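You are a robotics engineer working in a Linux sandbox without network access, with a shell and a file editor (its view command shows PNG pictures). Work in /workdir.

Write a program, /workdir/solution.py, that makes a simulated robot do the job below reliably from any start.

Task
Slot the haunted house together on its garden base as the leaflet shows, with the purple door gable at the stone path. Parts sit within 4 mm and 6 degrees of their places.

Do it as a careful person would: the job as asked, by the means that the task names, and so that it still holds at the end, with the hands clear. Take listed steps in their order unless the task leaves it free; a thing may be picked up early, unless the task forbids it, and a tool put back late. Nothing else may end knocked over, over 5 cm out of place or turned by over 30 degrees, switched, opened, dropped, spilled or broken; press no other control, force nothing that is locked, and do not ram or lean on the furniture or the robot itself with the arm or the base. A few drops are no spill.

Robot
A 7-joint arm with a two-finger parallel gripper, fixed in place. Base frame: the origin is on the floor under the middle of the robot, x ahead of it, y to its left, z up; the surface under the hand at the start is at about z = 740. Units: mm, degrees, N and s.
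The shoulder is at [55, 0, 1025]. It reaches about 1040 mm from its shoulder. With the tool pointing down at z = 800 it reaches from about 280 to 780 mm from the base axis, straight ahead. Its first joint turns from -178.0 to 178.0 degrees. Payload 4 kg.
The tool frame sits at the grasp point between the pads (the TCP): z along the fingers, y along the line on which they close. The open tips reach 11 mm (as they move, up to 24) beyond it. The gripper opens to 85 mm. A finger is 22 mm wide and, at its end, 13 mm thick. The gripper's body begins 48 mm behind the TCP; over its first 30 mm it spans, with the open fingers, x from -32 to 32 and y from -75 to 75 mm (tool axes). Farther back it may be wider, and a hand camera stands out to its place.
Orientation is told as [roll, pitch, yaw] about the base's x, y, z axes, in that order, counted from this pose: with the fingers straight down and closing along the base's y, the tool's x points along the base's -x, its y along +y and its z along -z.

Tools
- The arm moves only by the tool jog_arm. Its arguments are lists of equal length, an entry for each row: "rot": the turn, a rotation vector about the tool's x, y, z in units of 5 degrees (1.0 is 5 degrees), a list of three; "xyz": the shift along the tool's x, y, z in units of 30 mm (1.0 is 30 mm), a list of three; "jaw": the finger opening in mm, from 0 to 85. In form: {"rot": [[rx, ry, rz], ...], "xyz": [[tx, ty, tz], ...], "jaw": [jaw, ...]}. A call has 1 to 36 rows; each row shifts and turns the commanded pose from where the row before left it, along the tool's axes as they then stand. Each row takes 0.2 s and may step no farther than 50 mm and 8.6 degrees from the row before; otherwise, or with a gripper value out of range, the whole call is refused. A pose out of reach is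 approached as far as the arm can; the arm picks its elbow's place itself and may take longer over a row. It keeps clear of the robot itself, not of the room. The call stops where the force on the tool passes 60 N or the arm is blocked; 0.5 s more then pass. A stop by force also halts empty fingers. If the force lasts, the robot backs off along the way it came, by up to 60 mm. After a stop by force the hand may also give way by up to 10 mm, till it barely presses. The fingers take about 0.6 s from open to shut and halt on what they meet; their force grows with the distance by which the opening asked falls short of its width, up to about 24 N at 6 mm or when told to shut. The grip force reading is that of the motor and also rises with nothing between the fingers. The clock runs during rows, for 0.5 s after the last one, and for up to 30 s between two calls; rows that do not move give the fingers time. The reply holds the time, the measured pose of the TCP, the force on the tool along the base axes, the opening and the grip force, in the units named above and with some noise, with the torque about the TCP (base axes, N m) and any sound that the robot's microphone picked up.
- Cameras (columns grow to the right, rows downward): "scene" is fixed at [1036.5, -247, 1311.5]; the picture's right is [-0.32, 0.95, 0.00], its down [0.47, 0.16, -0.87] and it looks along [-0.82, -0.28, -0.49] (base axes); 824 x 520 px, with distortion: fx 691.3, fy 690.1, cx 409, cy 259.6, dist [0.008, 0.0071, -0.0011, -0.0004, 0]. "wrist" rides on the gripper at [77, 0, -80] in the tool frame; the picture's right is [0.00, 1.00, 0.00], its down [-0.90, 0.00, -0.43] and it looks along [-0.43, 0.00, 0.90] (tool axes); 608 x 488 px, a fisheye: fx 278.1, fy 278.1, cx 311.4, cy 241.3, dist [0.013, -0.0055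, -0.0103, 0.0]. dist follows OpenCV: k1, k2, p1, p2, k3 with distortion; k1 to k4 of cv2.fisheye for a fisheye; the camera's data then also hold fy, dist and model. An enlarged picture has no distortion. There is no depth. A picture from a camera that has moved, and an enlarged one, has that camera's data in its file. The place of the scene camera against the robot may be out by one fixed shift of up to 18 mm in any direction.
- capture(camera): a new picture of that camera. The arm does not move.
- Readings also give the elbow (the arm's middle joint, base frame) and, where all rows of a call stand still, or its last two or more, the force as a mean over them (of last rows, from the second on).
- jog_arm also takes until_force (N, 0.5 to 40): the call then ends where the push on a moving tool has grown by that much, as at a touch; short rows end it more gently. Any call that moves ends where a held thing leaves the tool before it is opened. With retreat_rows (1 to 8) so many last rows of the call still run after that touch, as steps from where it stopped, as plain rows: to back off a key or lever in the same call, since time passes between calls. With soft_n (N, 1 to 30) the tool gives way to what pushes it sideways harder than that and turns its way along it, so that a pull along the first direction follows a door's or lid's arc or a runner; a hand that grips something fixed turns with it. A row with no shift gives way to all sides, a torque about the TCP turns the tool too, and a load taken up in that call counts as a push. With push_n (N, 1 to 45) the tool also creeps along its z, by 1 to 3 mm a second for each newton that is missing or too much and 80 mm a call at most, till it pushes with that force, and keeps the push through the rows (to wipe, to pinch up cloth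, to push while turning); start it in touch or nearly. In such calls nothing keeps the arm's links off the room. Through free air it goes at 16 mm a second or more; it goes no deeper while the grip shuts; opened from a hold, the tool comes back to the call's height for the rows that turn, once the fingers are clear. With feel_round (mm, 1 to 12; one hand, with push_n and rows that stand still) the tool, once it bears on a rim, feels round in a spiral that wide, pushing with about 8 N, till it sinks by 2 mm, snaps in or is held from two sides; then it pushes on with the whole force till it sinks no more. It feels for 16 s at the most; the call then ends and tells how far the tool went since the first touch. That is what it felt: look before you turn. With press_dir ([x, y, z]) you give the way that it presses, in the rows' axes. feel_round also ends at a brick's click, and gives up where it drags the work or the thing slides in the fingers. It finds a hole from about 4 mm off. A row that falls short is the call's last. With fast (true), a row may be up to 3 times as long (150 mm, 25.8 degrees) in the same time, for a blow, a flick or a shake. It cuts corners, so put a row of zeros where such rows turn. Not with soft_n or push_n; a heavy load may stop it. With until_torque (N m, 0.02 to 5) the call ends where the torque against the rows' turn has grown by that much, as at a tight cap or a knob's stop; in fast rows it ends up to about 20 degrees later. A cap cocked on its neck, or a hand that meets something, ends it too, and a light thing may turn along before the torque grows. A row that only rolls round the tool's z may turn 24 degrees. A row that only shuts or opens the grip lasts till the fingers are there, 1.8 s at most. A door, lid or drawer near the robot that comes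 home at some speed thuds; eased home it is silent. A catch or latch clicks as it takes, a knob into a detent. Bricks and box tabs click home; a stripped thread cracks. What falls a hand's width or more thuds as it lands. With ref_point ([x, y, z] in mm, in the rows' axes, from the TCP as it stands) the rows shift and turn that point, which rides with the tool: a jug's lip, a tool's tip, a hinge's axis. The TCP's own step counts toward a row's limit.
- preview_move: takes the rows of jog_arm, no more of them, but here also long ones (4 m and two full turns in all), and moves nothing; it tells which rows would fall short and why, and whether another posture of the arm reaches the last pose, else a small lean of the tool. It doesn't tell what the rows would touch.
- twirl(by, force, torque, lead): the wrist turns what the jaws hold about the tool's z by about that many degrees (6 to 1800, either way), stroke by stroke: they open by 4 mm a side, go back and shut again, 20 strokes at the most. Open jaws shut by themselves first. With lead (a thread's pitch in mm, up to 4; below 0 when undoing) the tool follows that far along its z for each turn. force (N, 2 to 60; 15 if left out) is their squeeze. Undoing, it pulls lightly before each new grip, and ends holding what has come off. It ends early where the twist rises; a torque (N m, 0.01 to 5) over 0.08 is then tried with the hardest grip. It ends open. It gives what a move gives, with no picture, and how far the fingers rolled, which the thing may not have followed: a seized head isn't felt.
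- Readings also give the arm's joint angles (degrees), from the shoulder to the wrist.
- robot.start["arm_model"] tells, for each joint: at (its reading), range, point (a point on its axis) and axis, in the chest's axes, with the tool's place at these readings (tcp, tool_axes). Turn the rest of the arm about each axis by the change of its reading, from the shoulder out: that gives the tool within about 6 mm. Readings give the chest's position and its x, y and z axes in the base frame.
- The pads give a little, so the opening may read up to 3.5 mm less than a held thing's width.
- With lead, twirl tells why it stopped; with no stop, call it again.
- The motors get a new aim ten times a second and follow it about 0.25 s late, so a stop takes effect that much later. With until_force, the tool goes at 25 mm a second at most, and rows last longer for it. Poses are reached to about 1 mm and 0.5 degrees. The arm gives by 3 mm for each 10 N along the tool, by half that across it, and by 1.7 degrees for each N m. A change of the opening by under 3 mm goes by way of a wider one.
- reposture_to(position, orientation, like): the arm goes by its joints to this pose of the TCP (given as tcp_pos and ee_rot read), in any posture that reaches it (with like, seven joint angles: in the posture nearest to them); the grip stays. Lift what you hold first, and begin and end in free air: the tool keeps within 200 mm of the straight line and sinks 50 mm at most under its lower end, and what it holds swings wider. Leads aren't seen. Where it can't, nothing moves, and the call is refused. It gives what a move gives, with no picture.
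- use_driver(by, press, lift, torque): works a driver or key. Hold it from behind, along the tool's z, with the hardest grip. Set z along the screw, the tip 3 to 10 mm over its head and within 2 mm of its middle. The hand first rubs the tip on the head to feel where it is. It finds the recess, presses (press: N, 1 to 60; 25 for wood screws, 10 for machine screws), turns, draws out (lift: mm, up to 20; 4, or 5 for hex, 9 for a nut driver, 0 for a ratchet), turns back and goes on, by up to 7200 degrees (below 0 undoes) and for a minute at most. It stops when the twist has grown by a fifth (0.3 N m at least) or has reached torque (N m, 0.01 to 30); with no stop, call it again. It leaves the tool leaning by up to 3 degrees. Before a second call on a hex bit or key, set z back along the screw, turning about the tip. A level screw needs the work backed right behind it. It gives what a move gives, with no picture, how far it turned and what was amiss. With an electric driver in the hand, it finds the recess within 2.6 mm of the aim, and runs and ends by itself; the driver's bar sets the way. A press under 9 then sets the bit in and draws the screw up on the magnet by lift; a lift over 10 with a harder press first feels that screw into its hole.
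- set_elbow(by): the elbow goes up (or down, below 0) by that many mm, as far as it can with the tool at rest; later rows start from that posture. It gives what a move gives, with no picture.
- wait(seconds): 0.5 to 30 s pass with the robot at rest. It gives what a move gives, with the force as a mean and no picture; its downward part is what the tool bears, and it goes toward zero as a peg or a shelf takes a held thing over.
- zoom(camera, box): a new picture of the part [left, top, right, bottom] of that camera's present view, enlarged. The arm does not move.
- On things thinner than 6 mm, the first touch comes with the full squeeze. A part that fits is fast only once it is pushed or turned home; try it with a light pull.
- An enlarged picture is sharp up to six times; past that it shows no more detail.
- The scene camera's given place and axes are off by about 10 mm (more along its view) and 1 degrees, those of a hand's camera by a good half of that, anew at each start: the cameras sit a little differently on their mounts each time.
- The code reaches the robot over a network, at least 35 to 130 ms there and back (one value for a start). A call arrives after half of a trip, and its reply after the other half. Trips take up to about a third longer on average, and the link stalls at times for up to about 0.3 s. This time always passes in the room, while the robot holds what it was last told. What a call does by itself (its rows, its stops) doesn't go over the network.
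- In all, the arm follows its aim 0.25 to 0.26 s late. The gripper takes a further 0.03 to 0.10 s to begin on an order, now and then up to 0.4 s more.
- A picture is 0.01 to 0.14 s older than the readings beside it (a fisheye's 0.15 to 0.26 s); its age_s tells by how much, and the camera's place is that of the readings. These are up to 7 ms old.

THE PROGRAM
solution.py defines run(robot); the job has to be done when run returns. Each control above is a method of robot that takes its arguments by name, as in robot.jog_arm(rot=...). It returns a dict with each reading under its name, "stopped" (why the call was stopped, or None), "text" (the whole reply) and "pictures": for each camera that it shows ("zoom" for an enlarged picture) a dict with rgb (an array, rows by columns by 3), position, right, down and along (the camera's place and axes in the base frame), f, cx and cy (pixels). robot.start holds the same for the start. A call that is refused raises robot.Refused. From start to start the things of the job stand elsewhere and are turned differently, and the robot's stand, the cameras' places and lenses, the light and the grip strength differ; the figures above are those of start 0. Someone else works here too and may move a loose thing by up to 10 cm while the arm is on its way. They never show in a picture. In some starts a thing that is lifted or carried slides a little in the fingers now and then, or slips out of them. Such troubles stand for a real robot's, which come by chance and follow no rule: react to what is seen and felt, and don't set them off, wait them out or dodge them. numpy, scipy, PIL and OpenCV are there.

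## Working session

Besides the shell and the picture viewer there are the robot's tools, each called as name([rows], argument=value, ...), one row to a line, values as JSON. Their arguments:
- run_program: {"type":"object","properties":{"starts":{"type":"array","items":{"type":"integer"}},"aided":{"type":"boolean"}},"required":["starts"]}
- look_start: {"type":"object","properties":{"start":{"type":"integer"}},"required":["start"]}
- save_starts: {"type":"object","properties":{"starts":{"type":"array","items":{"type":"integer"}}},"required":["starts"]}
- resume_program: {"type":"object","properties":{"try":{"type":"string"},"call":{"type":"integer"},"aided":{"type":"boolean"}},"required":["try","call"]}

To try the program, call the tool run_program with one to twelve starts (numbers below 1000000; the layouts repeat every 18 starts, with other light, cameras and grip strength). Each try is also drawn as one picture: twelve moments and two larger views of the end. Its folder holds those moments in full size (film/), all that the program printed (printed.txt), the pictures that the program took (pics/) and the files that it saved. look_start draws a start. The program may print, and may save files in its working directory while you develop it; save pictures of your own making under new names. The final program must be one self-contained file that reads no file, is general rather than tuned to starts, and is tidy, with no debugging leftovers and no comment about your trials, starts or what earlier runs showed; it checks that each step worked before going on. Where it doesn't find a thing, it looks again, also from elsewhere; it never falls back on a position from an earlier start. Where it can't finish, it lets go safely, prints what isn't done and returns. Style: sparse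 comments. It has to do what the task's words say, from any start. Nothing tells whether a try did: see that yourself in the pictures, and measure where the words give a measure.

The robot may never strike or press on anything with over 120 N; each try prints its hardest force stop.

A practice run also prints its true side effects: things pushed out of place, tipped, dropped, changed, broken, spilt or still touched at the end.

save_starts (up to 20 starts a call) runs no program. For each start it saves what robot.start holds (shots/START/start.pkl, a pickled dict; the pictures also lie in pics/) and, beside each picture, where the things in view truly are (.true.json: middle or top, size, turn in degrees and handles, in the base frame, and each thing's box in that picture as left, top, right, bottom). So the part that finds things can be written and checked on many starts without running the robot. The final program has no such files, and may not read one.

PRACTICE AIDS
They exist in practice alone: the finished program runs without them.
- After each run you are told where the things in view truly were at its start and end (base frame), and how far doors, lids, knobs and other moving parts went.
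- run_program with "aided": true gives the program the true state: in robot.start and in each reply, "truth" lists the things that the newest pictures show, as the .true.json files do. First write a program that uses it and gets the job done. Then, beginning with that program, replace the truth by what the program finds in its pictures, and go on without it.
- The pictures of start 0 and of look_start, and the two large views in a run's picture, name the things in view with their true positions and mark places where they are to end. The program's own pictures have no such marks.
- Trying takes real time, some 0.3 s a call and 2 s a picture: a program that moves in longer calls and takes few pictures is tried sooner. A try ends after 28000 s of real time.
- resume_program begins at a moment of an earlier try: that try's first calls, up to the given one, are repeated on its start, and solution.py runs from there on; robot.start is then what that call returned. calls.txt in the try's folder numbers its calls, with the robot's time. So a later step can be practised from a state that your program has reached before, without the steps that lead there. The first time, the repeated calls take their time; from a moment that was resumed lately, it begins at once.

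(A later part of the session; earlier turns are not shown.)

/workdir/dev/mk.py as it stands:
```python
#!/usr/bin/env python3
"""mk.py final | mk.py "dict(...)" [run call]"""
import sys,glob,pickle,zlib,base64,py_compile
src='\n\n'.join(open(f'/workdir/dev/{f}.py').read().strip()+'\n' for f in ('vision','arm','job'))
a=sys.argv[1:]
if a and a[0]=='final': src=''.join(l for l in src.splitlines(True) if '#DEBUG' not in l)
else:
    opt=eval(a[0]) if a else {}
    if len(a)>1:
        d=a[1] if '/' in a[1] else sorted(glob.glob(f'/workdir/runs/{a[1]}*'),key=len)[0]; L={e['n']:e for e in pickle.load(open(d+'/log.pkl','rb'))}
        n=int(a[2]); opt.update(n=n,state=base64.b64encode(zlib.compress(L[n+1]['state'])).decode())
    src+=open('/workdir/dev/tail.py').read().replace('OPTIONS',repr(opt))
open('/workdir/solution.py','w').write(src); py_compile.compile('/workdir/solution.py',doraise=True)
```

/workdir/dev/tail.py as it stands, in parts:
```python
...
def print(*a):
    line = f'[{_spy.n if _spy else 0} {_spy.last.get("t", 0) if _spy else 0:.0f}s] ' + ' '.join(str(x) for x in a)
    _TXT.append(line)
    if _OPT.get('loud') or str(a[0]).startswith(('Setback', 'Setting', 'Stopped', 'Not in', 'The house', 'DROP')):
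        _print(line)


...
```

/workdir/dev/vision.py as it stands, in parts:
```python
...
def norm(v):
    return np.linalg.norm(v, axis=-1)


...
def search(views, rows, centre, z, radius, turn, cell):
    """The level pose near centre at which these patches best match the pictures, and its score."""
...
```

View /workdir/dev/m.png

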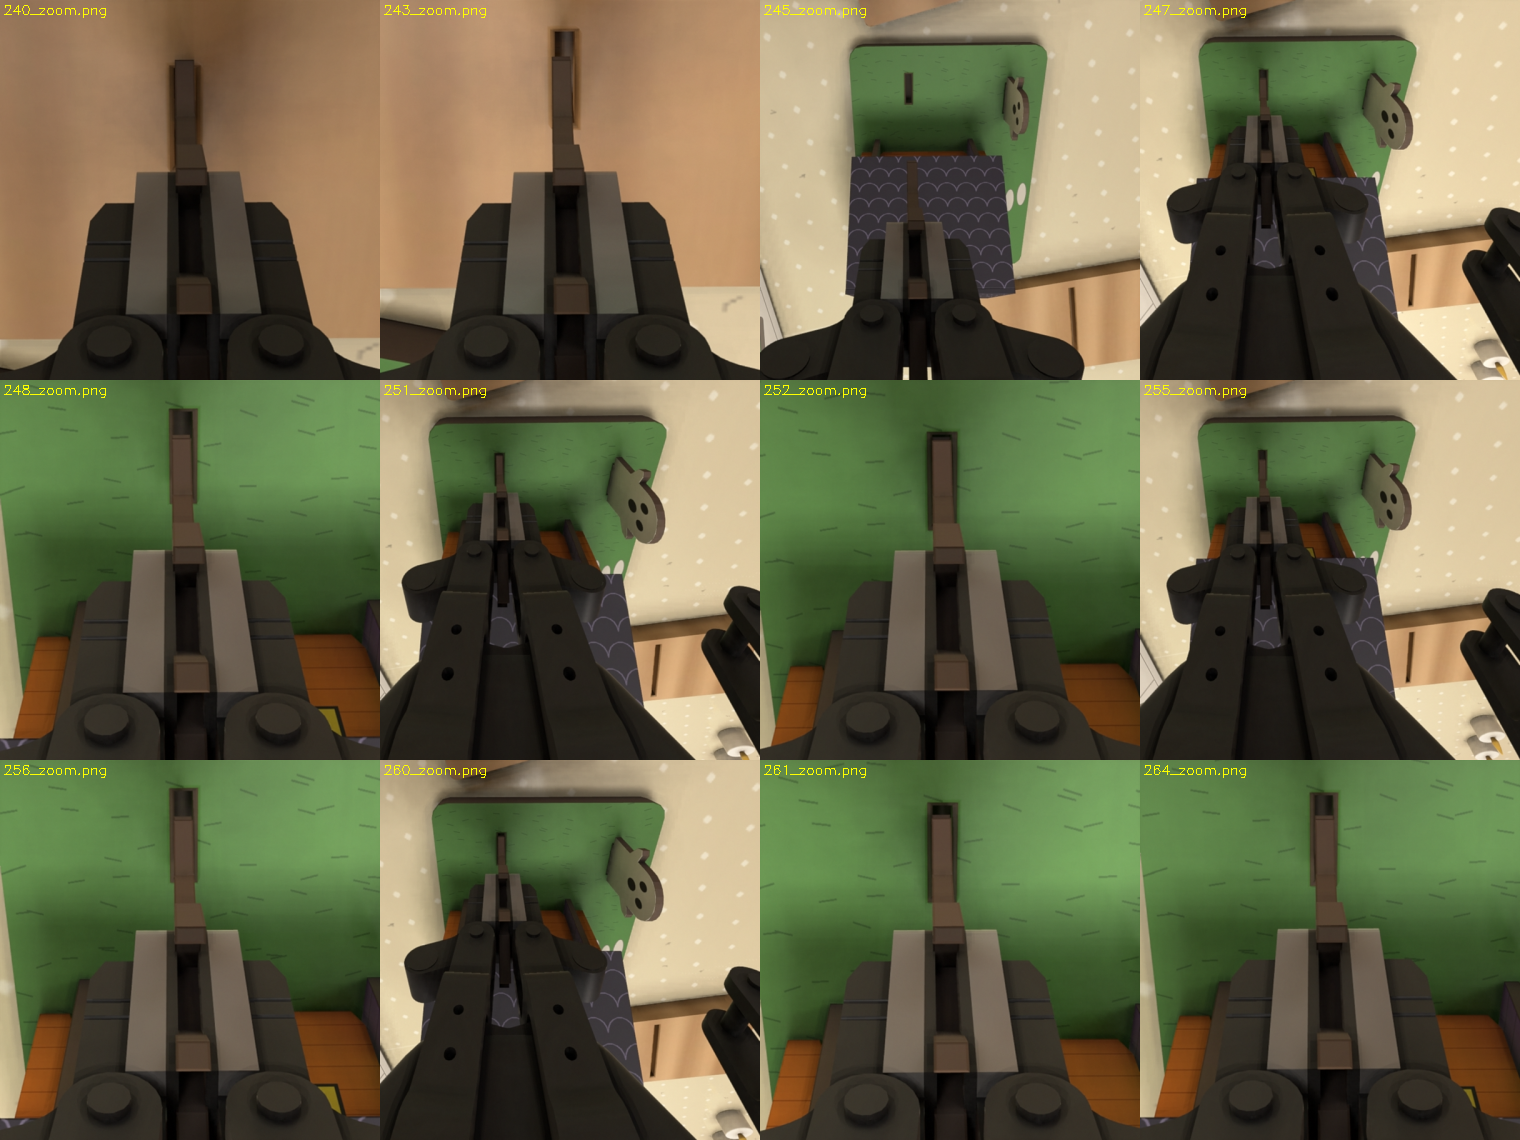

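```bash
cd /workdir; python3 - <<'E'
import json,glob,numpy as np
for f in sorted(glob.glob('runs/026_start1016/pics/*_zoom.json')):
    n=int(f.split('/')[-1][:3])
    if n>=235:
        j=json.load(open(f)); r,d,a=map(np.array,(j['right'],j['down'],j['along']))
        z=0.9*a-0.43*d; x=-0.43*a-0.9*d; z/=np.linalg.norm(z); x/=np.linalg.norm(x)
        tcp=np.array(j['position'])-77*x+80*z
        print(n,tcp.round(1),z.round(3),round(np.degrees(np.arctan2(x[1],x[0])),1),round(j['f']))
E
```

```text
235 [ 107.6 -530.   954.4] [ 0.001 -0.002 -1.   ] 179.4 650
237 [ 107.8 -529.2  883.8] [ 0.    -0.001 -1.   ] 179.4 496
240 [ 107.1 -529.4  817.3] [ 0.001 -0.001 -1.   ] 179.1 1261
243 [ 108.8 -529.7  835.1] [ 0.    -0.001 -1.   ] 179.1 1261
245 [ 219.9 -607.   996.4] [-0.001 -0.    -1.   ] 164.4 677
247 [ 218.2 -607.7  839.3] [-0.001  0.    -1.   ] 164.4 414
248 [ 218.3 -607.7  839.5] [-0.001 -0.    -1.   ] 164.4 1261
251 [ 218.4 -607.1  825.2] [ 0.009 -0.004 -1.   ] 164.4 420
252 [ 218.4 -607.2  825.3] [ 0.009 -0.004 -1.   ] 164.4 1239
255 [ 218.9 -607.9  838.4] [ 0.01  -0.005 -1.   ] 164.4 411
256 [ 218.9 -607.8  838.2] [ 0.01  -0.005 -1.   ] 164.4 1245
260 [ 219.8 -608.   827.4] [-0.001  0.001 -1.   ] 164.9 417
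261 [ 219.9 -608.4  827.9] [-0.001  0.001 -1.   ] 164.9 1261
263 [ 218.4 -607.2  839. ] [-0.001 -0.    -1.   ] 164.9 416
264 [ 218.4 -607.2  838.8] [-0.001 -0.    -1.   ] 164.9 1239
267 [ 219.  -608.5  828.3] [-0.001  0.001 -1.   ] 164.9 417
268 [ 218.9 -608.6  828.6] [-0.001  0.001 -1.   ] 164.9 1261
270 [ 219.2 -608.7  838.7] [-0.001 -0.    -1.   ] 164.9 414
271 [ 219.2 -608.6  838.6] [-0.001 -0.    -1.   ] 164.9 1239
275 [ 219.3 -607.2  825.3] [ 0.01  -0.004 -1.   ] 164.9 417
276 [ 219.2 -607.1  825.2] [ 0.01  -0.005 -1.   ] 164.9 1250
278 [ 219.7 -607.8  839.2] [ 0.01  -0.005 -1.   ] 164.9 411
279 [ 219.7 -607.8  839.2] [ 0.01  -0.005 -1.   ] 164.9 1240
284 [ 219.2 -609.6  829. ] [ 0.01  -0.005 -1.   ] 164.4 414
285 [ 219.2 -609.6  829.1] [ 0.01  -0.005 -1.   ] 164.4 1251
287 [ 219.2 -608.9  837.5] [ 0.011 -0.005 -1.   ] 164.4 413
288 [ 219.2 -608.9  837.3] [ 0.011 -0.005 -1.   ] 164.4 1249
293 [ 220.3 -605.6  828.7] [-0.001  0.    -1.   ] 164.4 424
294 [ 220.3 -605.6  828.7] [-0.001  0.    -1.   ] 164.4 1261
297 [ 106.2 -528.4  994.6] [ 0.008  0.002 -1.   ] 178.8 742
299 [ 109.3 -529.1  837.5] [ 0.009  0.003 -1.   ] 178.7 367
300 [ 109.3 -529.2  837.6] [ 0.009  0.002 -1.   ] 178.7 1245
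307 [ 107.7 -528.5  817.6] [ 0.009  0.002 -1.   ] 178.7 322
308 [ 107.7 -528.5  817.6] [ 0.009  0.002 -1.   ] 178.7 1251
312 [ 108.2 -468.8  952.7] [ 0.008  0.002 -1.   ] 178.8 642
313 [ 108.2 -468.8  952.6] [ 0.008  0.002 -1.   ] 178.8 1524
315 [ 108.  -527.7  953. ] [ 0.001 -0.002 -1.   ] 178.7 646
317 [ 108.1 -527.8  883.3] [ 0.001 -0.002 -1.   ] 178.7 494
323 [ 108.5 -527.9  817.3] [ 0.001 -0.004 -1.   ] 178.7 1273
325 [ 108.2 -527.2  835. ] [ 0.001 -0.003 -1.   ] 178.7 1261
327 [ 219.7 -608.7  995.5] [-0.001  0.003 -1.   ] 164.6 676
329 [ 220.5 -608.4  838.8] [-0.002  0.003 -1.   ] 164.6 413
330 [ 220.5 -608.4  839.1] [-0.001  0.003 -1.   ] 164.6 1261
336 [ 220.7 -607.7  825.1] [ 0.011 -0.002 -1.   ] 164.6 418
337 [ 220.7 -607.6  825.1] [ 0.01  -0.003 -1.   ] 164.6 1245
340 [ 220.6 -607.3  838.5] [ 0.01  -0.003 -1.   ] 164.5 414
341 [ 220.6 -607.2  838.3] [ 0.01  -0.003 -1.   ] 164.5 1240
344 [ 221.1 -607.8  817.4] [-0.001  0.002 -1.   ] 164.1 398
345 [ 221.1 -607.8  817.4] [-0.001  0.002 -1.   ] 164.1 1271
349 [ 237.2 -549.   952.9] [-0.001  0.001 -1.   ] 164.1 543
350 [ 237.  -549.1  952.8] [-0.001  0.002 -1.   ] 164.1 1524
```

```bash
cd /workdir; sed -n 1,330p dev/vision.py
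```

```text
"""Slots the haunted house together on its garden base."""
from collections import namedtuple
from functools import cache
from itertools import dropwhile, product
from operator import itemgetter

import cv2
import numpy as np
from scipy.ndimage import gaussian_filter, map_coordinates
from scipy.spatial.transform import Rotation


# ---------------------------------------------------------------- poses

def pose(at=(0, 0, 0), turn=(0, 0, 0)):
    T = np.eye(4)
    T[:3, :3] = Rotation.from_rotvec(turn, degrees=True).as_matrix()
    T[:3, 3] = at
    return T


def flat(x, y, z, yaw=0):
    return pose((x, y, z), (0, 0, yaw))


def carry(T, points):
    return np.asarray(points, float) @ T[:3, :3].T + T[:3, 3]


def inv(T):
    return np.linalg.inv(T)


def turn_of(T):
    return Rotation.from_matrix(T[:3, :3]).as_rotvec(degrees=True)


def vector_of(T):
    return np.r_[T[:3, 3], turn_of(T)]


def alike(a, b):
    change = vector_of(inv(a) @ b)
    return norm(change[:3]) < 6 and norm(change[3:]) < 4


def bearing(v):
    return np.degrees(np.arctan2(v[1], v[0]))


def raised(T, height):
    return pose((0, 0, height)) @ T


def wrap(angle):
    return (angle + 180) % 360 - 180


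def norm(v):
    return np.linalg.norm(v, axis=-1)


# ---------------------------------------------------------------- the kit

def tint(rgb):
    """Log colour as two chroma values and a brightness."""
    r, g, b = np.moveaxis(np.log(np.asarray(rgb, np.float32) + 10), -1, 0)
    return np.stack([r - g, b - g, (r + g + b) / 3], -1)


# Two values: as the colour looks on a plate that stands, and on one that lies.
PALETTE = dict(green=[(85, 125, 70)], wood=[(190, 135, 88)], pumpkin=[(225, 100, 45)], stone=[(200, 188, 170)],
               rim=[(38, 32, 22), (76, 62, 50)], slate=[(52, 48, 52)], cap=[(72, 66, 70)], brick=[(115, 45, 30)],
               grey=[(54, 55, 46), (115, 115, 117)], purple=[(48, 33, 52), (100, 73, 131)],
               orange=[(88, 46, 14), (183, 107, 47)], white=[(110, 98, 76), (196, 198, 183)],
               bark=[(41, 28, 15), (82, 65, 52)], yellow=[(118, 103, 30), (187, 168, 58)],
               black=[(25, 22, 16), (43, 41, 40)])
COLOUR = {name: i for i, name in enumerate(PALETTE)}
TINTS = tint([(shades[0], shades[-1]) for shades in PALETTE.values()])
SPREAD = np.array([0.13, 0.18, 0.45], np.float32)
UPRIGHT = pose(turn=(90, 0, 0))


def mirrored(half):
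    return np.array(half + [(-x, y) for x, y in half[::-1] if x], float)


def rounded(a, b, r):
    return np.array([((a - r) * sx + r * np.cos(t), (b - r) * sy + r * np.sin(t))
                     for k, (sx, sy) in enumerate([(1, 1), (-1, 1), (-1, -1), (1, -1)])
                     for t in np.radians(90 * k + np.arange(4) * 30)])


def oblong(x0, x1, y0, y1):
    return np.array([(x0, y0), (x1, y0), (x1, y1), (x0, y1)], float)


def within(outline, points):
    a, b = outline, np.roll(outline, -1, 0)
    x, y = points[:, :1], points[:, 1:2]
    rise = np.where(b[:, 1] == a[:, 1], 1e-9, b[:, 1] - a[:, 1])
    cut = ((a[:, 1] > y) != (b[:, 1] > y)) & (x < a[:, 0] + (y - a[:, 1]) * (b[:, 0] - a[:, 0]) / rise)
    return cut.sum(1) % 2 == 1


def grid(outline, step, inset=4):
    low, high = outline.min(0), outline.max(0)
    xs, ys = (np.linspace(a + inset, b - inset, int((b - a) / step) + 1) for a, b in zip(low, high))
    points = np.array([(x, y) for x in xs for y in ys])
    return points[within(outline, points)]


class Prism:
    """An anticlockwise outline drawn out from low to high along the z of its frame."""

    def __init__(self, outline, low, high, face=None, rim=None, frame=np.eye(4), holes=(), step=3.0):
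        self.outline, self.low, self.high, self.face, self.rim, self.frame = outline, low, high, face, rim, frame
        rows, up = [], np.array([0, 0, 1.0])
        for loop in [outline] + [hole[::-1] for hole in holes]:
            sides = np.roll(loop, -1, 0) - loop
            headings = np.array([bearing(side) for side in sides])
            bends = abs(wrap(headings - np.roll(headings, 1)))
            for a, b, *ends in zip(loop, loop + sides, bends, np.roll(bends, -1)):
                length = norm(b - a)
                along = np.r_[(b - a) / length, 0]
                out = np.cross(along, up)
                n = int(round(length / step)) if length > 2 else 0
                for k in range(n):
                    for z, sign in ((low, -1), (high, 1)):
                        p = np.r_[a + (b - a) * (k + 0.5) / n, z]
                        if face:
                            rows.append([*p, *along, *-out, *up * sign, COLOUR[face], 8])
                        if rim:
                            rows.append([*p, *along, *-up * sign, *out, COLOUR[rim], high - low])
                n = max(3, int((high - low) / step)) if rim else 0
                for k in range(n):
                    for end, sign, bend in zip((a, b), (1, -1), ends):
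                        p = np.r_[end, low + (high - low) * (k + 1) / (n + 1)]
                        if bend > 32:
                            rows.append([*p, *up, *along * sign, *out, COLOUR[rim], length])
        # A row: point, tangent, way into its surface, that surface's normal, colour and breadth.
        self.edges = placed(frame, np.array(rows, float).reshape(-1, 14))

    def skin(self):
        rim = np.vstack([np.linspace(a, b, int(norm(b - a) / 3) + 2) for a, b in zip(self.outline, np.roll(self.outline, -1, 0))])
        layers = [(grid(self.outline, 3, 1), z) for z in (self.low, self.high)]
        layers += [(rim, z) for z in np.linspace(self.low, self.high, int((self.high - self.low) / 4.1) + 2)]
        return carry(self.frame, np.vstack([np.c_[points, np.full(len(points), z)] for points, z in layers]))

    def tiles(self, size):
        """Rows of point, normal times area, and colour that cover the coloured surfaces."""
        rows, depth, loop = [], self.high - self.low, np.vstack([self.outline, self.outline[:1]])
        if self.face:
            points = grid(self.outline, size, min(size / 3, 5))
            area = cv2.contourArea(self.outline.astype(np.float32)) / len(points)
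            rows += [(*p, z, 0, 0, sign * area, COLOUR[self.face]) for p in points
                     for z, sign in ((self.low, -1), (self.high, 1))]
        if self.rim:
            way = np.r_[0, np.cumsum(norm(np.diff(loop, axis=0)))]
            stops, n = np.linspace(0, way[-1], 2 * max(int(way[-1] / size), 8) + 1), int(depth / size) + 1
            ring = np.c_[np.interp(stops, way, loop[:, 0]), np.interp(stops, way, loop[:, 1])]
            rows += [(*p, self.low + depth * (k + 0.5) / n, dy, -dx, 0, COLOUR[self.rim])
                     for p, (dx, dy) in zip(ring[1::2], np.diff(ring[::2], axis=0) * depth / n) for k in range(n)]
        rows = np.array(rows)
        return np.c_[carry(self.frame, rows[:, :3]), rows[:, 3:6] @ self.frame[:3, :3].T, rows[:, 6]]

    def hides(self, T, points, eye):
        back = inv(T @ self.frame)
        p = carry(back, points)
        ray = carry(back, eye) - p
        rise = np.where(abs(ray[:, 2]) < 1e-6, 1e-6, ray[:, 2])
        t = np.sort(np.c_[self.low - p[:, 2], self.high - p[:, 2]] / rise[:, None], 1).clip(0, 1)
        some = np.flatnonzero(t[:, 1] > t[:, 0])
        start = p[some, :2] + t[some, :1] * ray[some, :2]
        span = ((t[some, 1:] - t[some, :1]) * ray[some, :2])[:, None]
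        side = np.roll(self.outline, -1, 0) - self.outline
        gap = self.outline - start[:, None]
        det = span[..., 0] * side[:, 1] - span[..., 1] * side[:, 0] + 1e-12
        u = (gap[..., 0] * side[:, 1] - gap[..., 1] * side[:, 0]) / det
        v = (gap[..., 0] * span[..., 1] - gap[..., 1] * span[..., 0]) / det
        hidden = np.zeros(len(p), bool)
        hidden[some] = ((u > 0) & (u < 1) & (v > 0) & (v < 1)).any(1) | within(self.outline, start)
        return hidden


def placed(T, edges):
    moved = edges.copy()
    moved[:, :12] = (edges[:, :12].reshape(-1, 4, 3) @ T[:3, :3].T).reshape(-1, 12)
    moved[:, :3] += T[:3, 3]
    return moved


def plate(half, colour):
    return [Prism(mirrored(half), -2, 2, colour, 'rim', UPRIGHT, step=2.5)]


def tab(w):
    return [(w - 2.2, -11.5), (w, -9.3), (w, 0)]


GABLE = tab(20) + [(55, 0), (55, 62), (46.8, 70.9), (44.3, 66.6), (44.3, 35.2), (39.7, 35.2), (39.7, 75.3),
                   (37.6, 81), (0, 122)]
SIDE = [(33.1, 0), (35.6, 6), (35.6, 35.5), (40.4, 35.5), (40.4, 6), (42.9, 0), (51, 0), (51, 70)]
GHOST = tab(11) + [(17, 0), (15.7, 21.4), (22, 27.7), (23, 32.8), (20, 33.8), (15.2, 31.4), (14.3, 43.6),
                   (12.8, 47.8), (10.1, 51.4), (5.4, 54.4), (0, 55.4)]
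TREE = tab(11) + [(13.8, 0), (13.7, 2), (6.9, 13.9), (6.5, 36.3), (19.9, 47.7), (25.8, 64.1), (23.7, 65.5),
                  (16.9, 51.8), (6.4, 44.7), (6.2, 60.2), (17.9, 77), (16.7, 81), (6.1, 68.8), (6, 75.8), (0, 92)]
ROOF = [(0, 66.1), (60.6, 0), (62.8, 2.1), (0, 70.5), (-62.8, 2.1), (-60.6, 0)]
SLOTS = {'window gable': (-28, 56, 20), 'door gable': (-28, -20, 20), 'ghost': (60, -48, 11), 'tree': (68, 30, 11)}
# What is printed on the plates: colour, middle and half size.
PRINTS = {'window gable': [('yellow', 0, 55, 12, 16)],
          'door gable': [('yellow', -23, 55, 7, 9), ('yellow', 23, 55, 7, 9), ('yellow', 0, 83, 9, 9), ('black', 0, 21, 12, 21)],
          'side': [('yellow', -16, 40, 9, 12), ('yellow', 16, 40, 9, 12)],
          'ghost': [('black', -5.5, 41, 3, 4), ('black', 5.5, 41, 3, 4), ('black', 0, 31, 3, 4)]}
THICK, PLAY = 16.0, 0.8

SHAPES = {
    'base': [Prism(rounded(100, 75, 10), -THICK, 0, 'green',
                   holes=[oblong(x - w - 1.5, x + w + 1.5, y - 3.4, y + 3.4) for x, y, w in SLOTS.values()])],
    'rack': [Prism(rounded(61, 95, 6), -THICK, 0, 'wood', step=4)],
    'window gable': plate(GABLE, 'grey'),
    'door gable': plate(GABLE, 'purple'),
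    'side': plate(SIDE, 'orange'),
    'ghost': plate(GHOST, 'white'),
    'tree': plate(TREE, 'bark'),
    'roof': [Prism(np.array(ROOF), -52, 52, None, 'slate', UPRIGHT),
             Prism(oblong(-9, 9, -9, 9), 61, 94.8, None, 'brick'),
             Prism(oblong(-10, 10, -10, 10), 94.8, 97.3, 'cap')],
}


class Thing:
    """A body whose pose is kept relative to whatever it stands in."""

    def __init__(self, kind, local, parent=None):
        self.kind, self.local, self.parent = kind, local, parent
        self.prisms = SHAPES[kind]
        self.corners = np.vstack([carry(p.frame, np.c_[p.outline, np.full(len(p.outline), z)])
                                  for p in self.prisms for z in (p.low, p.high)])
        self.middle = (self.corners.min(0) + self.corners.max(0)) / 2
        self.skin = np.vstack([prism.skin() for prism in self.prisms])

    @property
    def T(self):
        return self.parent.T @ self.local if self.parent else self.local

    @property
    def hinge(self):
        """A level frame in the middle of the thing."""
        return pose(carry(self.T, self.middle))

    def put(self, T, parent):
        self.local, self.parent = (inv(parent.T) @ T if parent else T), parent


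class Relief:
    """The height of the highest thing over each spot of the table."""

    def __init__(self, things, centre, floor):
        self.corner, self.map = centre[:2] - 700, np.full((700, 700), floor, np.float32)
        for thing in things:
            points = carry(thing.T, thing.skin)
            np.maximum.at(self.map, self.cells(points), points[:, 2])
        self.map = cv2.dilate(self.map, np.ones((3, 3)))

    def cells(self, points):
        return tuple(np.moveaxis(((points[..., :2] - self.corner) / 2).astype(int).clip(0, 699), -1, 0))

    def gaps(self, points):
        return points[..., 2] - self.map[self.cells(points)]


def tip_of(opening):
    return 25 - 13 * (opening / 85) ** 2


def hand_shape(tool, opening):
    """The fingers and the palm as blocks that hide things."""
    gap, tip = opening / 2, tip_of(opening)
    blocks = [Prism(oblong(-34, 34, -75, 75), -120, -46)]
    for near, far, x, z in ((0.2, 9, 12.5, tip), (5, 19, 15, tip - 3), (4, 42, 21, tip - 24)):
        blocks += [Prism(oblong(-x, x, gap + near, gap + far), -50, z),
                   Prism(oblong(-x, x, -gap - far, -gap - near), -50, z)]
    return [(block, tool) for block in blocks]


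@cache
def hand_points(opening):
    """Points that fill the fingers, knuckles, palm, camera and wrist, in the tool's frame."""
    gap, tip, span = opening / 2, tip_of(opening), min(opening / 2 + 46, 75)
    boxes = [((-11, 11), (gap, gap + 12), (-20, tip)), ((-11, 11), (-gap - 12, -gap), (-20, tip)),
             ((-20, 20), (-span, span), (-60, -20)), ((-29, 29), (-40, 40), (-80, -48)),
             ((35, 95), (-45, 45), (-95, -70)), ((-45, 45), (-30, 30), (-250, -100))]
    return np.vstack([np.stack(np.meshgrid(*(np.linspace(a, b, 2 + int((b - a) / 8)) for a, b in box)), -1).reshape(-1, 3)
                      for box in boxes])


# ---------------------------------------------------------------- seeing

class Camera:
    def __init__(self):
        self.mount = np.eye(4)
        self.cast = np.zeros(3, np.float32)


class View:
    def __init__(self, picture, camera, blockers=()):
        self.picture, self.camera, self.blockers = picture, camera, list(blockers)
        self.rgb = picture['rgb'].astype(np.float32)
        self.size = np.array(self.rgb.shape[1::-1])
        self.given = np.eye(4)
        axes = np.stack([picture['right'], picture['down'], picture['along']], 1)
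        self.given[:3, :3] = Rotation.from_matrix(axes).as_matrix()
        self.given[:3, 3] = picture['position']

    @property
    def T(self):
        return self.given @ self.camera.mount

    def project(self, points, T=None):
        pic = self.picture
        q = carry(inv(self.T if T is None else T), points)
        xy = q[..., :2] / np.maximum(q[..., 2:], 1e-3)
        r2 = (xy ** 2).sum(-1, keepdims=True) + 1e-12
        if pic.get('model') == 'fisheye':
            a = np.arctan(np.sqrt(r2))
            xy = xy * a * (1 + sum(k * a ** (2 * i + 2) for i, k in enumerate(pic['dist']))) / np.sqrt(r2)
            xy = np.where(a > 1.1, 99, xy)
        elif 'dist' in pic:
            k1, k2 = pic['dist'][:2]
```

```bash
cd /workdir; cat > solution.py <<'E'
import numpy as np
def show(tag, r):
    print(tag, r['tcp_pos'], r['ee_rot'], r['contact_force'], r['ft_torque'], r['opening'], r.get('stopped'))
def run(robot):
    show('start', robot.start); print(robot.start['joint angles'])
    show('wait', robot.wait(seconds=0.5))
    for k in range(8):
        r = robot.jog_arm(rot=[[0,0,0]]*3, xyz=[[0,0,1.2/30],[0,0,0],[0,0,0]], jaw=[0]*3)
        show(k, r)
        if r['contact_force'][2] > 16: break
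E
```

```text
(no output)
```

resume_program(try="026_start1016", call=215, aided=true)

```text
start 1016: the program ran to its end; ended at 388 s after 9 calls; force stops 0; side effects: house tree is still touched; picture: runs/028_start1016/film.png
truly, at the start (base frame, mm): garden base middle [310.0, -620.0, 748.0], turned 169.0 degrees; door gable middle [500.0, -584.0, 811.0], turned 176.0 degrees; window gable middle [108.0, -604.0, 811.0], turned 179.0 degrees; bare tree middle [109.0, -529.0, 796.0], turned 179.0 degrees; ghost middle [509.0, -434.0, 778.0], turned 176.0 degrees; house side middle [505.0, -509.0, 779.0], turned 176.0 degrees; house side middle [110.0, -454.0, 779.0], turned 179.0 degrees; house roof middle [315.0, -414.0, 789.0], turned 170.0 degrees; slotted block middle [109.0, -529.0, 748.0], turned 179.0 degrees; slotted block middle [505.0, -509.0, 748.0], turned 176.0 degrees
truly, at the end (base frame, mm): garden base middle [294.0, -594.0, 748.0], turned 166.0 degrees; door gable middle [326.0, -582.0, 811.0], turned 166.0 degrees; window gable middle [308.0, -655.0, 811.0], turned 166.0 degrees; bare tree middle [222.0, -600.0, 808.0], turned 165.0 degrees; ghost middle [510.0, -434.0, 778.0], turned 176.0 degrees; house side middle [276.0, -609.0, 791.0], turned 76.0 degrees; house side middle [357.0, -629.0, 791.0], turned 76.0 degrees; house roof middle [315.0, -414.0, 789.0], turned 170.0 degrees; slotted block middle [109.0, -523.0, 748.0], turned 179.0 degrees; slotted block middle [504.0, -508.0, 748.0], turned 176.0 degrees; leaflet middle [358.0, -895.0, 873.0], turned 170.0 degrees; short leg middle [-204.0, -631.0, 775.0], turned 0.0 degrees; ball of twine middle [645.0, -682.0, 776.0], turned -165.0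 degrees; short leg middle [-204.0, -677.0, 775.0], turned 0.0 degrees; long leg middle [-196.0, -723.0, 777.0], turned 0.0 degrees
start [219.3, -598.8, 860.4] [0.1, -0.7, -15.1] [-0.6, 0.1, 0.0] [-0.01, 0.01, -0.02] 3.9 stopped in row 4: the force on the tool changed by as much as was asked; the commanded pose now lies on the row's line, as far along as the tool got
[-71.0, 51.1, 10.1, 61.6, -9.2, 67.7, -114.2]
wait [219.3, -598.8, 860.4] [0.1, -0.7, -15.1] [0.3, 0.3, 0.1] [0.03, 0.01, -0.02] 3.9 None
0 [219.9, -598.8, 860.2] [0.0, -0.6, -15.1] [-1.6, 0.0, 2.6] [-0.01, 0.1, -0.01] 3.9 None
1 [220.1, -599.0, 860.1] [0.0, -0.6, -15.1] [-0.9, 0.2, 4.4] [0.05, 0.09, -0.01] 3.9 None
2 [220.2, -599.3, 860.1] [0.0, -0.6, -15.1] [-0.9, 1.0, 7.0] [0.08, 0.13, 0.0] 3.9 None
3 [220.5, -599.1, 860.4] [0.0, -0.6, -15.1] [-1.9, 2.0, 6.9] [0.11, 0.14, -0.02] 3.9 None
4 [220.6, -599.2, 860.3] [-0.1, -0.7, -15.1] [-0.3, 1.2, 8.8] [0.07, 0.15, 0.0] 3.9 None
5 [220.4, -600.0, 860.0] [-0.1, -0.7, -15.1] [-1.0, 1.2, 9.8] [0.1, 0.15, 0.01] 3.9 None
6 [220.5, -600.2, 860.0] [-0.1, -0.7, -15.1] [-0.9, 1.2, 11.2] [0.14, 0.11, 0.02] 3.9 None
7 [220.4, -600.0, 860.0] [-0.3, -0.8, -15.1] [-0.5, 0.5, 11.3] [0.02, 0.11, 0.01] 3.9 None
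```

```bash
cd /workdir; cp dev/final_v2.py solution.py
```

```text
(no output)
```

```bash
cd /workdir; python3 - <<'E'
import glob,re,collections
stat=collections.defaultdict(lambda:[0,0,0])
rows=[]
for f in sorted(glob.glob('runs/0[12]*/dbg.txt')):
    run=f.split('/')[1]
    kind=None; downs=[]
    def flush():
        if kind and downs and plain:
            s=stat[kind]; s[0]+=1; s[1]+=len(downs)>1; s[2]+=len(downs)>3
            if len(downs)>1: rows.append((run,kind,downs))
    plain=False
    for l in open(f):
        m=re.search(r'plan ([a-z ]+) cost \S+ stage (\d)>(\d)',l)
        if m:
            flush(); kind=m[1]; downs=[]; plain=m[2]=='1' and m[3]=='0'
        m=re.search(r'down (\w+) (\[.*?\]) (\[.*?\])',l)
        if m: downs.append((m[2],m[3]))
    flush()
print(dict(stat))
for r in rows[-40:]: print(r[0],r[1],' | '.join(re.sub(r'\s+',' ',a)+b for a,b in r[2])[:260])
E
```

```text
{'window gable': [55, 15, 10], 'door gable': [36, 6, 6], 'side': [53, 4, 3], 'roof': [25, 0, 0], 'ghost': [21, 7, 1], 'tree': [20, 6, 1]}
014_start13 side [ 0.53 -1.05 0.19][-0.3, -0.1, 1.0] | [-0.08 -1.59 0.08][-0.3, 0.7, 0.7] | [-0.78 -1.04 1.35][-0.5, -0.6, -0.1] | [-0.03 -0.22 0.81][-0.6, -0.2, 0.3] | [-1.64 -1.11 1.65][-0.9, -0.4, 0.2] | [ 1.94 -0.66 0.85][0.4, 0.5, 1.3] | [-0.21 -0.94 1.02][-0.7, -0.7, -0.
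014_start13 side [-0.64 -1. 0.43][0.3, -0.4, -0.3] | [0.18 0.02 1.14][0.7, 0.3, -0.4] | [-0.42 -0.65 1.59][0.8, -0.7, 0.7] | [ 0.56 -0.69 1.55][-0.5, -0.4, 1.1] | [-1.21 -0.83 1.09][-0.3, 1.1, 1.3] | [ 1.51 -0.44 0.01][0.3, 0.3, 1.0] | [0. 0.19 0.73][-0.2, 0.6, 0.5] | [-1.31 -
014_start13 side [-0.37 0.4 0.04][0.0, 0.7, 0.8] | [ 0.69 -0.78 1.63][0.1, -0.7, 0.1] | [-0.82 -0.48 1.6 ][-0.4, -0.9, -0.3] | [ 0.16 -2.34 1.91][-0.5, -0.6, -0.1] | [-1.56 -0.88 -0.41][-0.7, 0.3, 0.7] | [ 0.04 -0.24 1.14][-0.9, 0.1, -0.2]
014_start13 tree [-0.89 0.03 11.28][-0.2, -0.4, 0.2] | [ 0.38 -0.16 12.35][0.3, 0.2, -0.6] | [ 0.51 0.47 12.71][-0.7, -0.1, 0.2] | [ 0.55 -0.95 2.61][-0.4, 0.0, 0.4]
014_start7 ghost [-1.03 0.62 10.41][0.4, 0.0, 1.4] | [0.48 0.7 0.34][-0.3, 0.1, -0.1]
014_start7 tree [ 0.98 0.67 12.81][-0.2, -0.1, -0.2] | [0.63 0.15 8.64][0.3, 0.2, 0.7] | [1.01 0.64 0.69][-0.6, -0.6, 0.1]
015_start0 window gable [-0.52 0.58 17.24][0.1, -0.8, -0.7] | [-0.3 -0.98 17.32][1.0, 0.2, 0.0] | [ 0.27 0.74 12.18][-0.6, -0.6, 0.4] | [-1.51 0.07 17.02][0.5, 0.2, 0.5] | [ 0.49 0.16 16.09][1.3, 0.3, 0.8] | [-2.14 -0.96 13.41][-0.4, 0.2, 0.0] | [-0.5 0.29 16.78][0.7, -0.2, 0.8]
015_start0 side [ 0.34 -0.39 0.91][0.4, -0.1, 0.4] | [ 0.25 -0.83 1.24][-0.4, -0.5, 0.2]
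015_start0 tree [0.89 0.37 9.68][-0.4, -1.4, 0.5] | [ 0.53 0.49 -0.37][-0.5, 0.7, 0.0]
015_start15 ghost [-0.49 0.2 10.4 ][0.2, 0.3, -0.7] | [-0.13 -0.02 -0.18][-1.0, 0.4, 0.4]
015_start16 ghost [-0.13 1.04 11.7 ][-0.1, -0.1, 0.7] | [ 0.09 0.41 10.37][-0.1, 0.9, -0.2] | [ 0.2 0.08 10.81][0.4, 0.8, 0.5] | [-0.11 -0.29 -0.04][0.2, 0.4, 0.3]
017_start11 tree [-0.48 0.97 11.25][-0.7, -0.8, -0.1] | [-0.07 0.55 10.92][-0.9, -0.1, 0.5] | [-0.17 -0.48 -0.12][-0.3, 0.3, 0.0]
017_start8 window gable [0.24 0.81 9.38][0.9, 0.4, -0.2] | [ 0.06 0.32 -2.13][0.2, 0.3, 0.3]
019_start109 ghost [-0.22 -1.15 10.86][0.7, 0.2, -0.4] | [-0.3 -1.37 -0.38][-0.7, -0.2, 0.2]
019_start116 window gable [ 0.69 -0.8 46.26][-0.6, -0.8, 0.7] | [ 3.05 7.54 43.82][-0.7, 1.0, 0.3] | [ 3.24 12.64 47.51][-1.2, 1.2, 1.3] | [ 3.19 16.44 50.57][-0.6, 1.8, 1.0] | [ 1.34 18.48 38.35][0.3, 1.0, 1.4] | [ 0.6 18.59 50.41][0.2, 1.4, 2.1] | [0.11 0.36 9.84][0.8, -0.5, -0.1] | 
019_start116 window gable [ 0.07 0.05 10.37][-0.4, 0.5, 0.0] | [ 0.45 -0.79 10.12][0.4, 0.6, 0.2] | [ 0.28 -1.63 10.34][-0.2, 0.1, 1.3] | [-0.12 0.64 11.02][0.7, -0.3, 0.6] | [ 0.25 -1.39 10.68][-0.3, 0.0, 0.5] | [0.48 1.54 9.97][0.7, 0.7, -0.1] | [-0. -0.25 10.46][0.1, 0.2, 1.0] | [-0
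019_start116 window gable [-0.29 0.77 11.51][0.4, 0.4, 0.9] | [ 0.57 0.59 10.71][0.3, 0.2, 0.6] | [-0.4 -0.83 11.01][0.2, -0.2, 0.6] | [ 0.06 1.15 11.61][-0.8, -0.4, 0.3] | [-0.2 -0.55 11.69][-1.0, 0.4, -0.8] | [ 0.29 1.65 14.94][-0.2, -0.6, 1.0] | [ 0.01 0.23 10.72][0.1, 0.2, 0.9] | [
019_start116 window gable [-0.33 0.78 11.66][0.5, 0.5, 0.3] | [-0.33 -0.29 10.95][-0.7, -0.1, 1.1] | [ 0.33 -0.85 11.17][-0.1, -0.1, 0.6] | [ 1.09 0.47 10.75][0.2, -0.1, 0.1] | [ 0.14 -1.96 11.14][0.1, -0.4, 0.7] | [-0.03 1.38 11.47][0.3, 0.2, -0.2] | [ 0.23 0.37 10.96][-0.1, 0.7, 0.8]
019_start116 window gable [ 0.16 0.45 11.36][1.1, -0.9, 1.2] | [ 0.92 -0.37 11.51][0.1, -0.6, 0.9] | [-0.27 -0.33 11.11][0.1, 0.3, -0.6] | [ 0.37 0.82 11.04][0.5, 0.1, -0.1] | [-0.39 -2.17 10.72][0.2, 0.0, 0.1] | [-0.2 1.67 14.3 ][0.9, -0.3, 0.1] | [-0.13 0.11 10.07][-0.5, 0.4, -0.2] |
019_start116 window gable [-0.16 0.64 10.49][0.0, 0.1, -0.8] | [ 0.56 -0.16 10.25][0.8, 0.3, -0.2] | [-0.66 -0.81 10.25][0.7, -0.4, 0.5] | [-0.49 1.2 10.23][0.3, -0.3, 0.9] | [ 0.47 -1.6 10.04][-0.6, 0.2, -0.5] | [-0.12 1.66 10.06][0.0, 0.3, 0.3] | [ 0.65 -0.04 9.72][1.0, 0.4, -0.6] | 
019_start116 door gable [-0.32 0.46 9.29][-0.2, -0.6, 0.3] | [ 0.37 -0.03 10.29][-0.3, -0.2, -0.4] | [ 0.79 2.03 10.51][-0.1, 0.2, -0.3] | [ 1.44 -0.06 10.77][0.2, 0.2, 0.3] | [ 0.56 1.29 10.58][-0.5, 1.1, 0.0] | [ 0. 0.4 13.24][-0.4, 1.8, 0.2] | [ 0.16 -0.02 10.99][-1.3, 0.6, 0.8] |
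019_start116 door gable [-0.74 1.4 12.16][0.3, -0.7, 0.0] | [-0.65 0.67 12.24][-1.2, 0.5, 1.6] | [-0.43 1.06 11.84][0.4, 0.0, 1.3] | [ 0.43 0.16 12.03][-0.3, -0.9, 0.9] | [-0.1 2.42 12.12][0.5, 0.4, 0.9] | [ 0.32 -1.45 12.01][0.0, -0.3, 0.0] | [-0.28 0.19 11.77][-0.1, 0.2, 0.8] | [ 0
019_start116 door gable [-0.11 1.19 11.1 ][-0.2, -1.0, 0.8] | [ 0.26 1.14 11.03][-0.3, -0.3, -0.4] | [ 0.04 1. 11.12][-0.2, -0.1, 0.0] | [ 0.99 -0.05 11.19][0.4, -0.1, 0.5] | [ 0.45 2.68 10.99][0.3, -0.5, 0.0] | [-0.23 -0.9 10.85][0.7, -0.3, 1.2] | [-0.2 0.57 10.77][0.2, 0.2, 0.5] | 
019_start116 door gable [ 0.47 -0.56 11.56][-0.4, -0.3, 0.2] | [-0.1 0.03 11.65][0.3, 0.6, -0.1] | [ 0.31 1.3 11.51][-0.4, -0.7, -1.2] | [ 0.54 -0.74 11.76][0.9, -0.1, 0.4] | [ 0.3 1.27 11.74][-0.1, 0.7, 1.3] | [ 0.05 -1.24 11.91][0.8, -0.7, 0.9] | [-0.13 -0.06 12.01][0.6, 0.6, 1.2] 
019_start116 door gable [ 1.74 1.32 11.31][-0.6, 0.4, -0.1] | [ 0.24 0.91 11.05][-0.7, 0.4, 0.9] | [ 0.07 1.21 10.64][0.6, -0.9, 0.2] | [ 0.31 -1.02 10.6 ][0.5, 1.2, -0.2] | [ 0.96 1.56 10.91][0.0, 1.0, 0.2] | [-0.2 -1.35 10.68][-0.1, 0.4, 0.4] | [-0.26 0.55 11.13][0.4, 0.4, 0.2] | [
021_start124 ghost [-0.76 0.01 9.67][-0.9, -0.2, 0.4] | [-0.03 -0.38 -0.69][-1.0, 0.2, 0.9]
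021_start124 tree [ 0.26 -0.38 11.79][0.7, 0.1, 1.1] | [0.3 0.04 0.08][-0.2, 0.2, 0.7]
021_start125 window gable [-0.36 0.59 9.21][-0.1, 0.8, 0.8] | [-0.06 0.31 0.42][-0.9, 0.5, 1.2]
021_start127 ghost [-0.67 0.69 10.4 ][-0.1, 1.4, -0.5] | [-0.42 0.31 7.46][-0.4, 0.1, 1.0] | [-1.11 -0.55 0.34][-0.9, 0.9, -0.4]
021_start129 ghost [-0.41 0.59 9.88][-1.0, 0.9, -0.5] | [ 0.89 -0.01 -0.26][-0.4, 0.3, 0.0]
021_start130 tree [-0.64 -0.05 10.57][-0.7, 0.4, 0.2] | [-0.22 -0.32 -0.27][-0.5, -0.4, 0.0]
022_start123 window gable [-0.79 -0.13 8.23][-0.2, -0.8, 1.1] | [0.24 0.11 7.12][0.0, -0.1, 0.2] | [-0.24 -2.03 6.49][-1.1, -0.9, 1.7] | [-0.25 0.32 6. ][-0.3, 0.4, 0.3] | [0.24 0.01 6.09][0.6, 0.8, 1.0] | [0.21 0.6 6.26][0.3, -0.4, 0.0] | [0.01 0.49 5.51][-0.5, -0.3, 1.9] | [ 0.34 1.8
022_start123 window gable [ 2.53 0.71 18.26][-0.4, 0.3, 0.0] | [ 0.32 0.94 17.25][0.0, -1.2, 0.7] | [ 0.86 1.14 15.29][-0.1, 0.0, 0.9] | [ 0.42 -1.52 15.27][0.6, -1.3, 0.9] | [ 0.32 1.01 15.67][-0.5, -0.1, 0.7] | [ 0.11 -0.48 15.91][1.1, 0.0, 0.8] | [ 0.25 -0.11 22.56][-0.3, -1.0, 1.0]
023_start148 window gable [ 0.07 -0.07 7.38][-0.6, 0.9, 0.7] | [-0.29 -0.03 8.17][0.7, 0.2, 0.4] | [-0.32 0.51 6.26][0.2, -0.4, -0.5]
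024_start151 window gable [ 0.88 -0.81 11.03][0.2, 0.3, -0.2] | [ 0.05 0.37 -1.45][-0.4, -0.4, 0.7]
024_start166 window gable [ 0.31 -1.06 10.93][-0.1, -0.6, 0.9] | [-0.39 -0.21 -0.63][0.3, -0.1, 0.3]
025_start156 door gable [ 0.12 0.45 10.57][0.3, -0.3, -0.2] | [ 0.2 -0.05 10.95][0.4, 1.1, -0.1] | [ 0.12 0.39 10.59][-0.2, 0.1, -0.7] | [ 0.39 -0.31 9.19][-0.6, -0.8, -1.2] | [-0.75 0.83 12.65][-1.0, -0.1, 0.4] | [ 0.29 -0.24 10.9 ][-1.0, -0.5, -0.6] | [-0.08 0.36 2.57][0.5, -0.7, 1
025_start178 window gable [-0.15 -0.37 13.57][0.2, 0.2, 0.3] | [ 0.38 0.36 11.03][0.0, -0.6, -0.3] | [0.69 1.17 9.81][-0.2, -0.6, 0.5] | [ 1.13 -0.78 7.55][-1.0, 0.0, 0.6] | [1.03 1.4 3.27][0.4, 0.1, 0.7] | [ 1.3 -1.1 7.14][0.3, 0.7, -0.3] | [-0.12 0.17 6.24][0.1, -0.1, 0.6] | [-0.1 0.
```

```bash
cd /workdir; python3 dev/mk.py "dict()"; sed -n 80,190p dev/tail.py
```

```text
_print = print
_spy = None


def print(*a):
    line = f'[{_spy.n if _spy else 0} {_spy.last.get("t", 0) if _spy else 0:.0f}s] ' + ' '.join(str(x) for x in a)
    _TXT.append(line)
    if _OPT.get('loud') or str(a[0]).startswith(('Setback', 'Setting', 'Stopped', 'Not in', 'The house', 'DROP')):
        _print(line)


def _sabotage(job):
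    """Practice drops: lets go of a part at a chosen point."""
    drops = _OPT.get('drops')
    if not drops:
        return
    key = tuple(np.round(job.base.T[:2, 3]))
    rng = np.random.default_rng(int(abs(job.wrist.mount[0, 3]) * 1e4) + _OPT.get('seed', 0))
    kinds = [drops[rng.integers(len(drops))]] if _OPT.get('one') else list(drops)
    for kind in _OPT.get('skip', []):
        STEPS.remove(kind)
    if _OPT.get('one') == 'only':
        STEPS[:] = {'window gable': STEPS[:1], 'door gable': STEPS[:2], 'side': STEPS[:4], 'roof': STEPS[:5]}.get(kinds[0], kinds)
    insert = job.insert

    def dropping(place):
        part, arm = job.held, job.arm
        if part.kind in kinds and place.stage == SEATED:
            kinds.remove(part.kind)
            a, b = arm.aim, place.stand.T @ place.local @ inv(part.local)
            legs = [(a, job.over(a)), (job.over(a), job.over(b)), (job.over(b), raised(b, place.depth + 12))]
            leg, t = _OPT.get('leg', rng.choice(3, p=(.25, .6, .15))), _OPT.get('t', rng.uniform(0.1, 0.9))
            for p, q in legs[:leg]:
                arm.travel(q)
            p, q = legs[leg]
            out = np.r_[(q[:2, 3] - arm.shoulder[:2]) / norm(q[:2, 3] - arm.shoulder[:2]), 0] * _OPT.get('out', 0)
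            path = [arm.drawn_in(P) for P in arm.path(arm.aim, pose(out) @ q @ pose(turn=rng.normal(0, 2.5, 3)), 40)]
            k = int(t * len(path))
            rows = arm.rows(path[:k + 3])
            rows['jaw'][k:] = [12.0 + job.grasp.width] * len(rows['jaw'][k:])
            arm.now, arm.aim, arm.jaw = job.robot.jog_arm(**rows), path[:k + 3][-1], 12 + job.grasp.width
            print('DROP', part.kind, leg, round(t, 2), carry(part.T, (0, 0, 0)).round())
            arm.jog([arm.aim] * 3)
            arm.grip(0)
            job.check_grip()
        return insert(place)
    job.insert = dropping

    count = {}

    def skipping(name):
        f = getattr(job, name)

        def g(part):
            try:
                count[id(part)] = count.get(id(part), 0) + 1
                if count[id(part)] > 9:
                    raise Stuck('debug cap')
                return f(part)
            except Stuck as trouble:
                kind = part.kind
                gone = {'window gable': [kind, 'side', 'roof'], 'door gable': [kind, 'side', 'roof'], 'side': [kind, 'roof']}.get(kind, [kind])
                STEPS[:] = [k for k in STEPS if k not in gone]
                job.lost = None
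                print('DROP gave up', kind)
                raise Trouble(str(trouble))
        setattr(job, name, g)
    skipping('locate'), skipping('drag')


_init, _survey = Job.__init__, Job.survey


def _new_init(self, robot):
    _JOB.append(self)
    if 'state' in _OPT:
        self.__dict__.update(_unpack(pickle.loads(zlib.decompress(base64.b64decode(_OPT['state']))), robot).__dict__)
        self.arm.aim = self.arm.T
    else:
        _init(self, robot)


def _new_survey(self):
    if 'state' not in _OPT:
        _survey(self)
    if 'steps' in _OPT:
        STEPS[:] = _OPT['steps']
    globals().update(_OPT.get('globals', {}))
    _sabotage(self)


Job.__init__, Job.survey = _new_init, _new_survey
_run = run


def run(robot):
    global _spy
    _spy = _Spy(robot)
    t = time.time()
    try:
        _run(_spy)
    except Exception:
        print('Stopped', traceback.format_exc())
    finally:
        for k in range(0, len(_LOG), 300):
            pickle.dump([(e['n'], e.pop('jpg')) for e in _LOG[k:k + 300]], open(f'jpg{k // 300}.pkl', 'wb'))
        pickle.dump(_LOG, open('log.pkl', 'wb'))
        open('dbg.txt', 'w').write('\n'.join(_TXT) + '\n')
        _print('real', round(time.time() - t), 'cpu', round(time.process_time()))
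```

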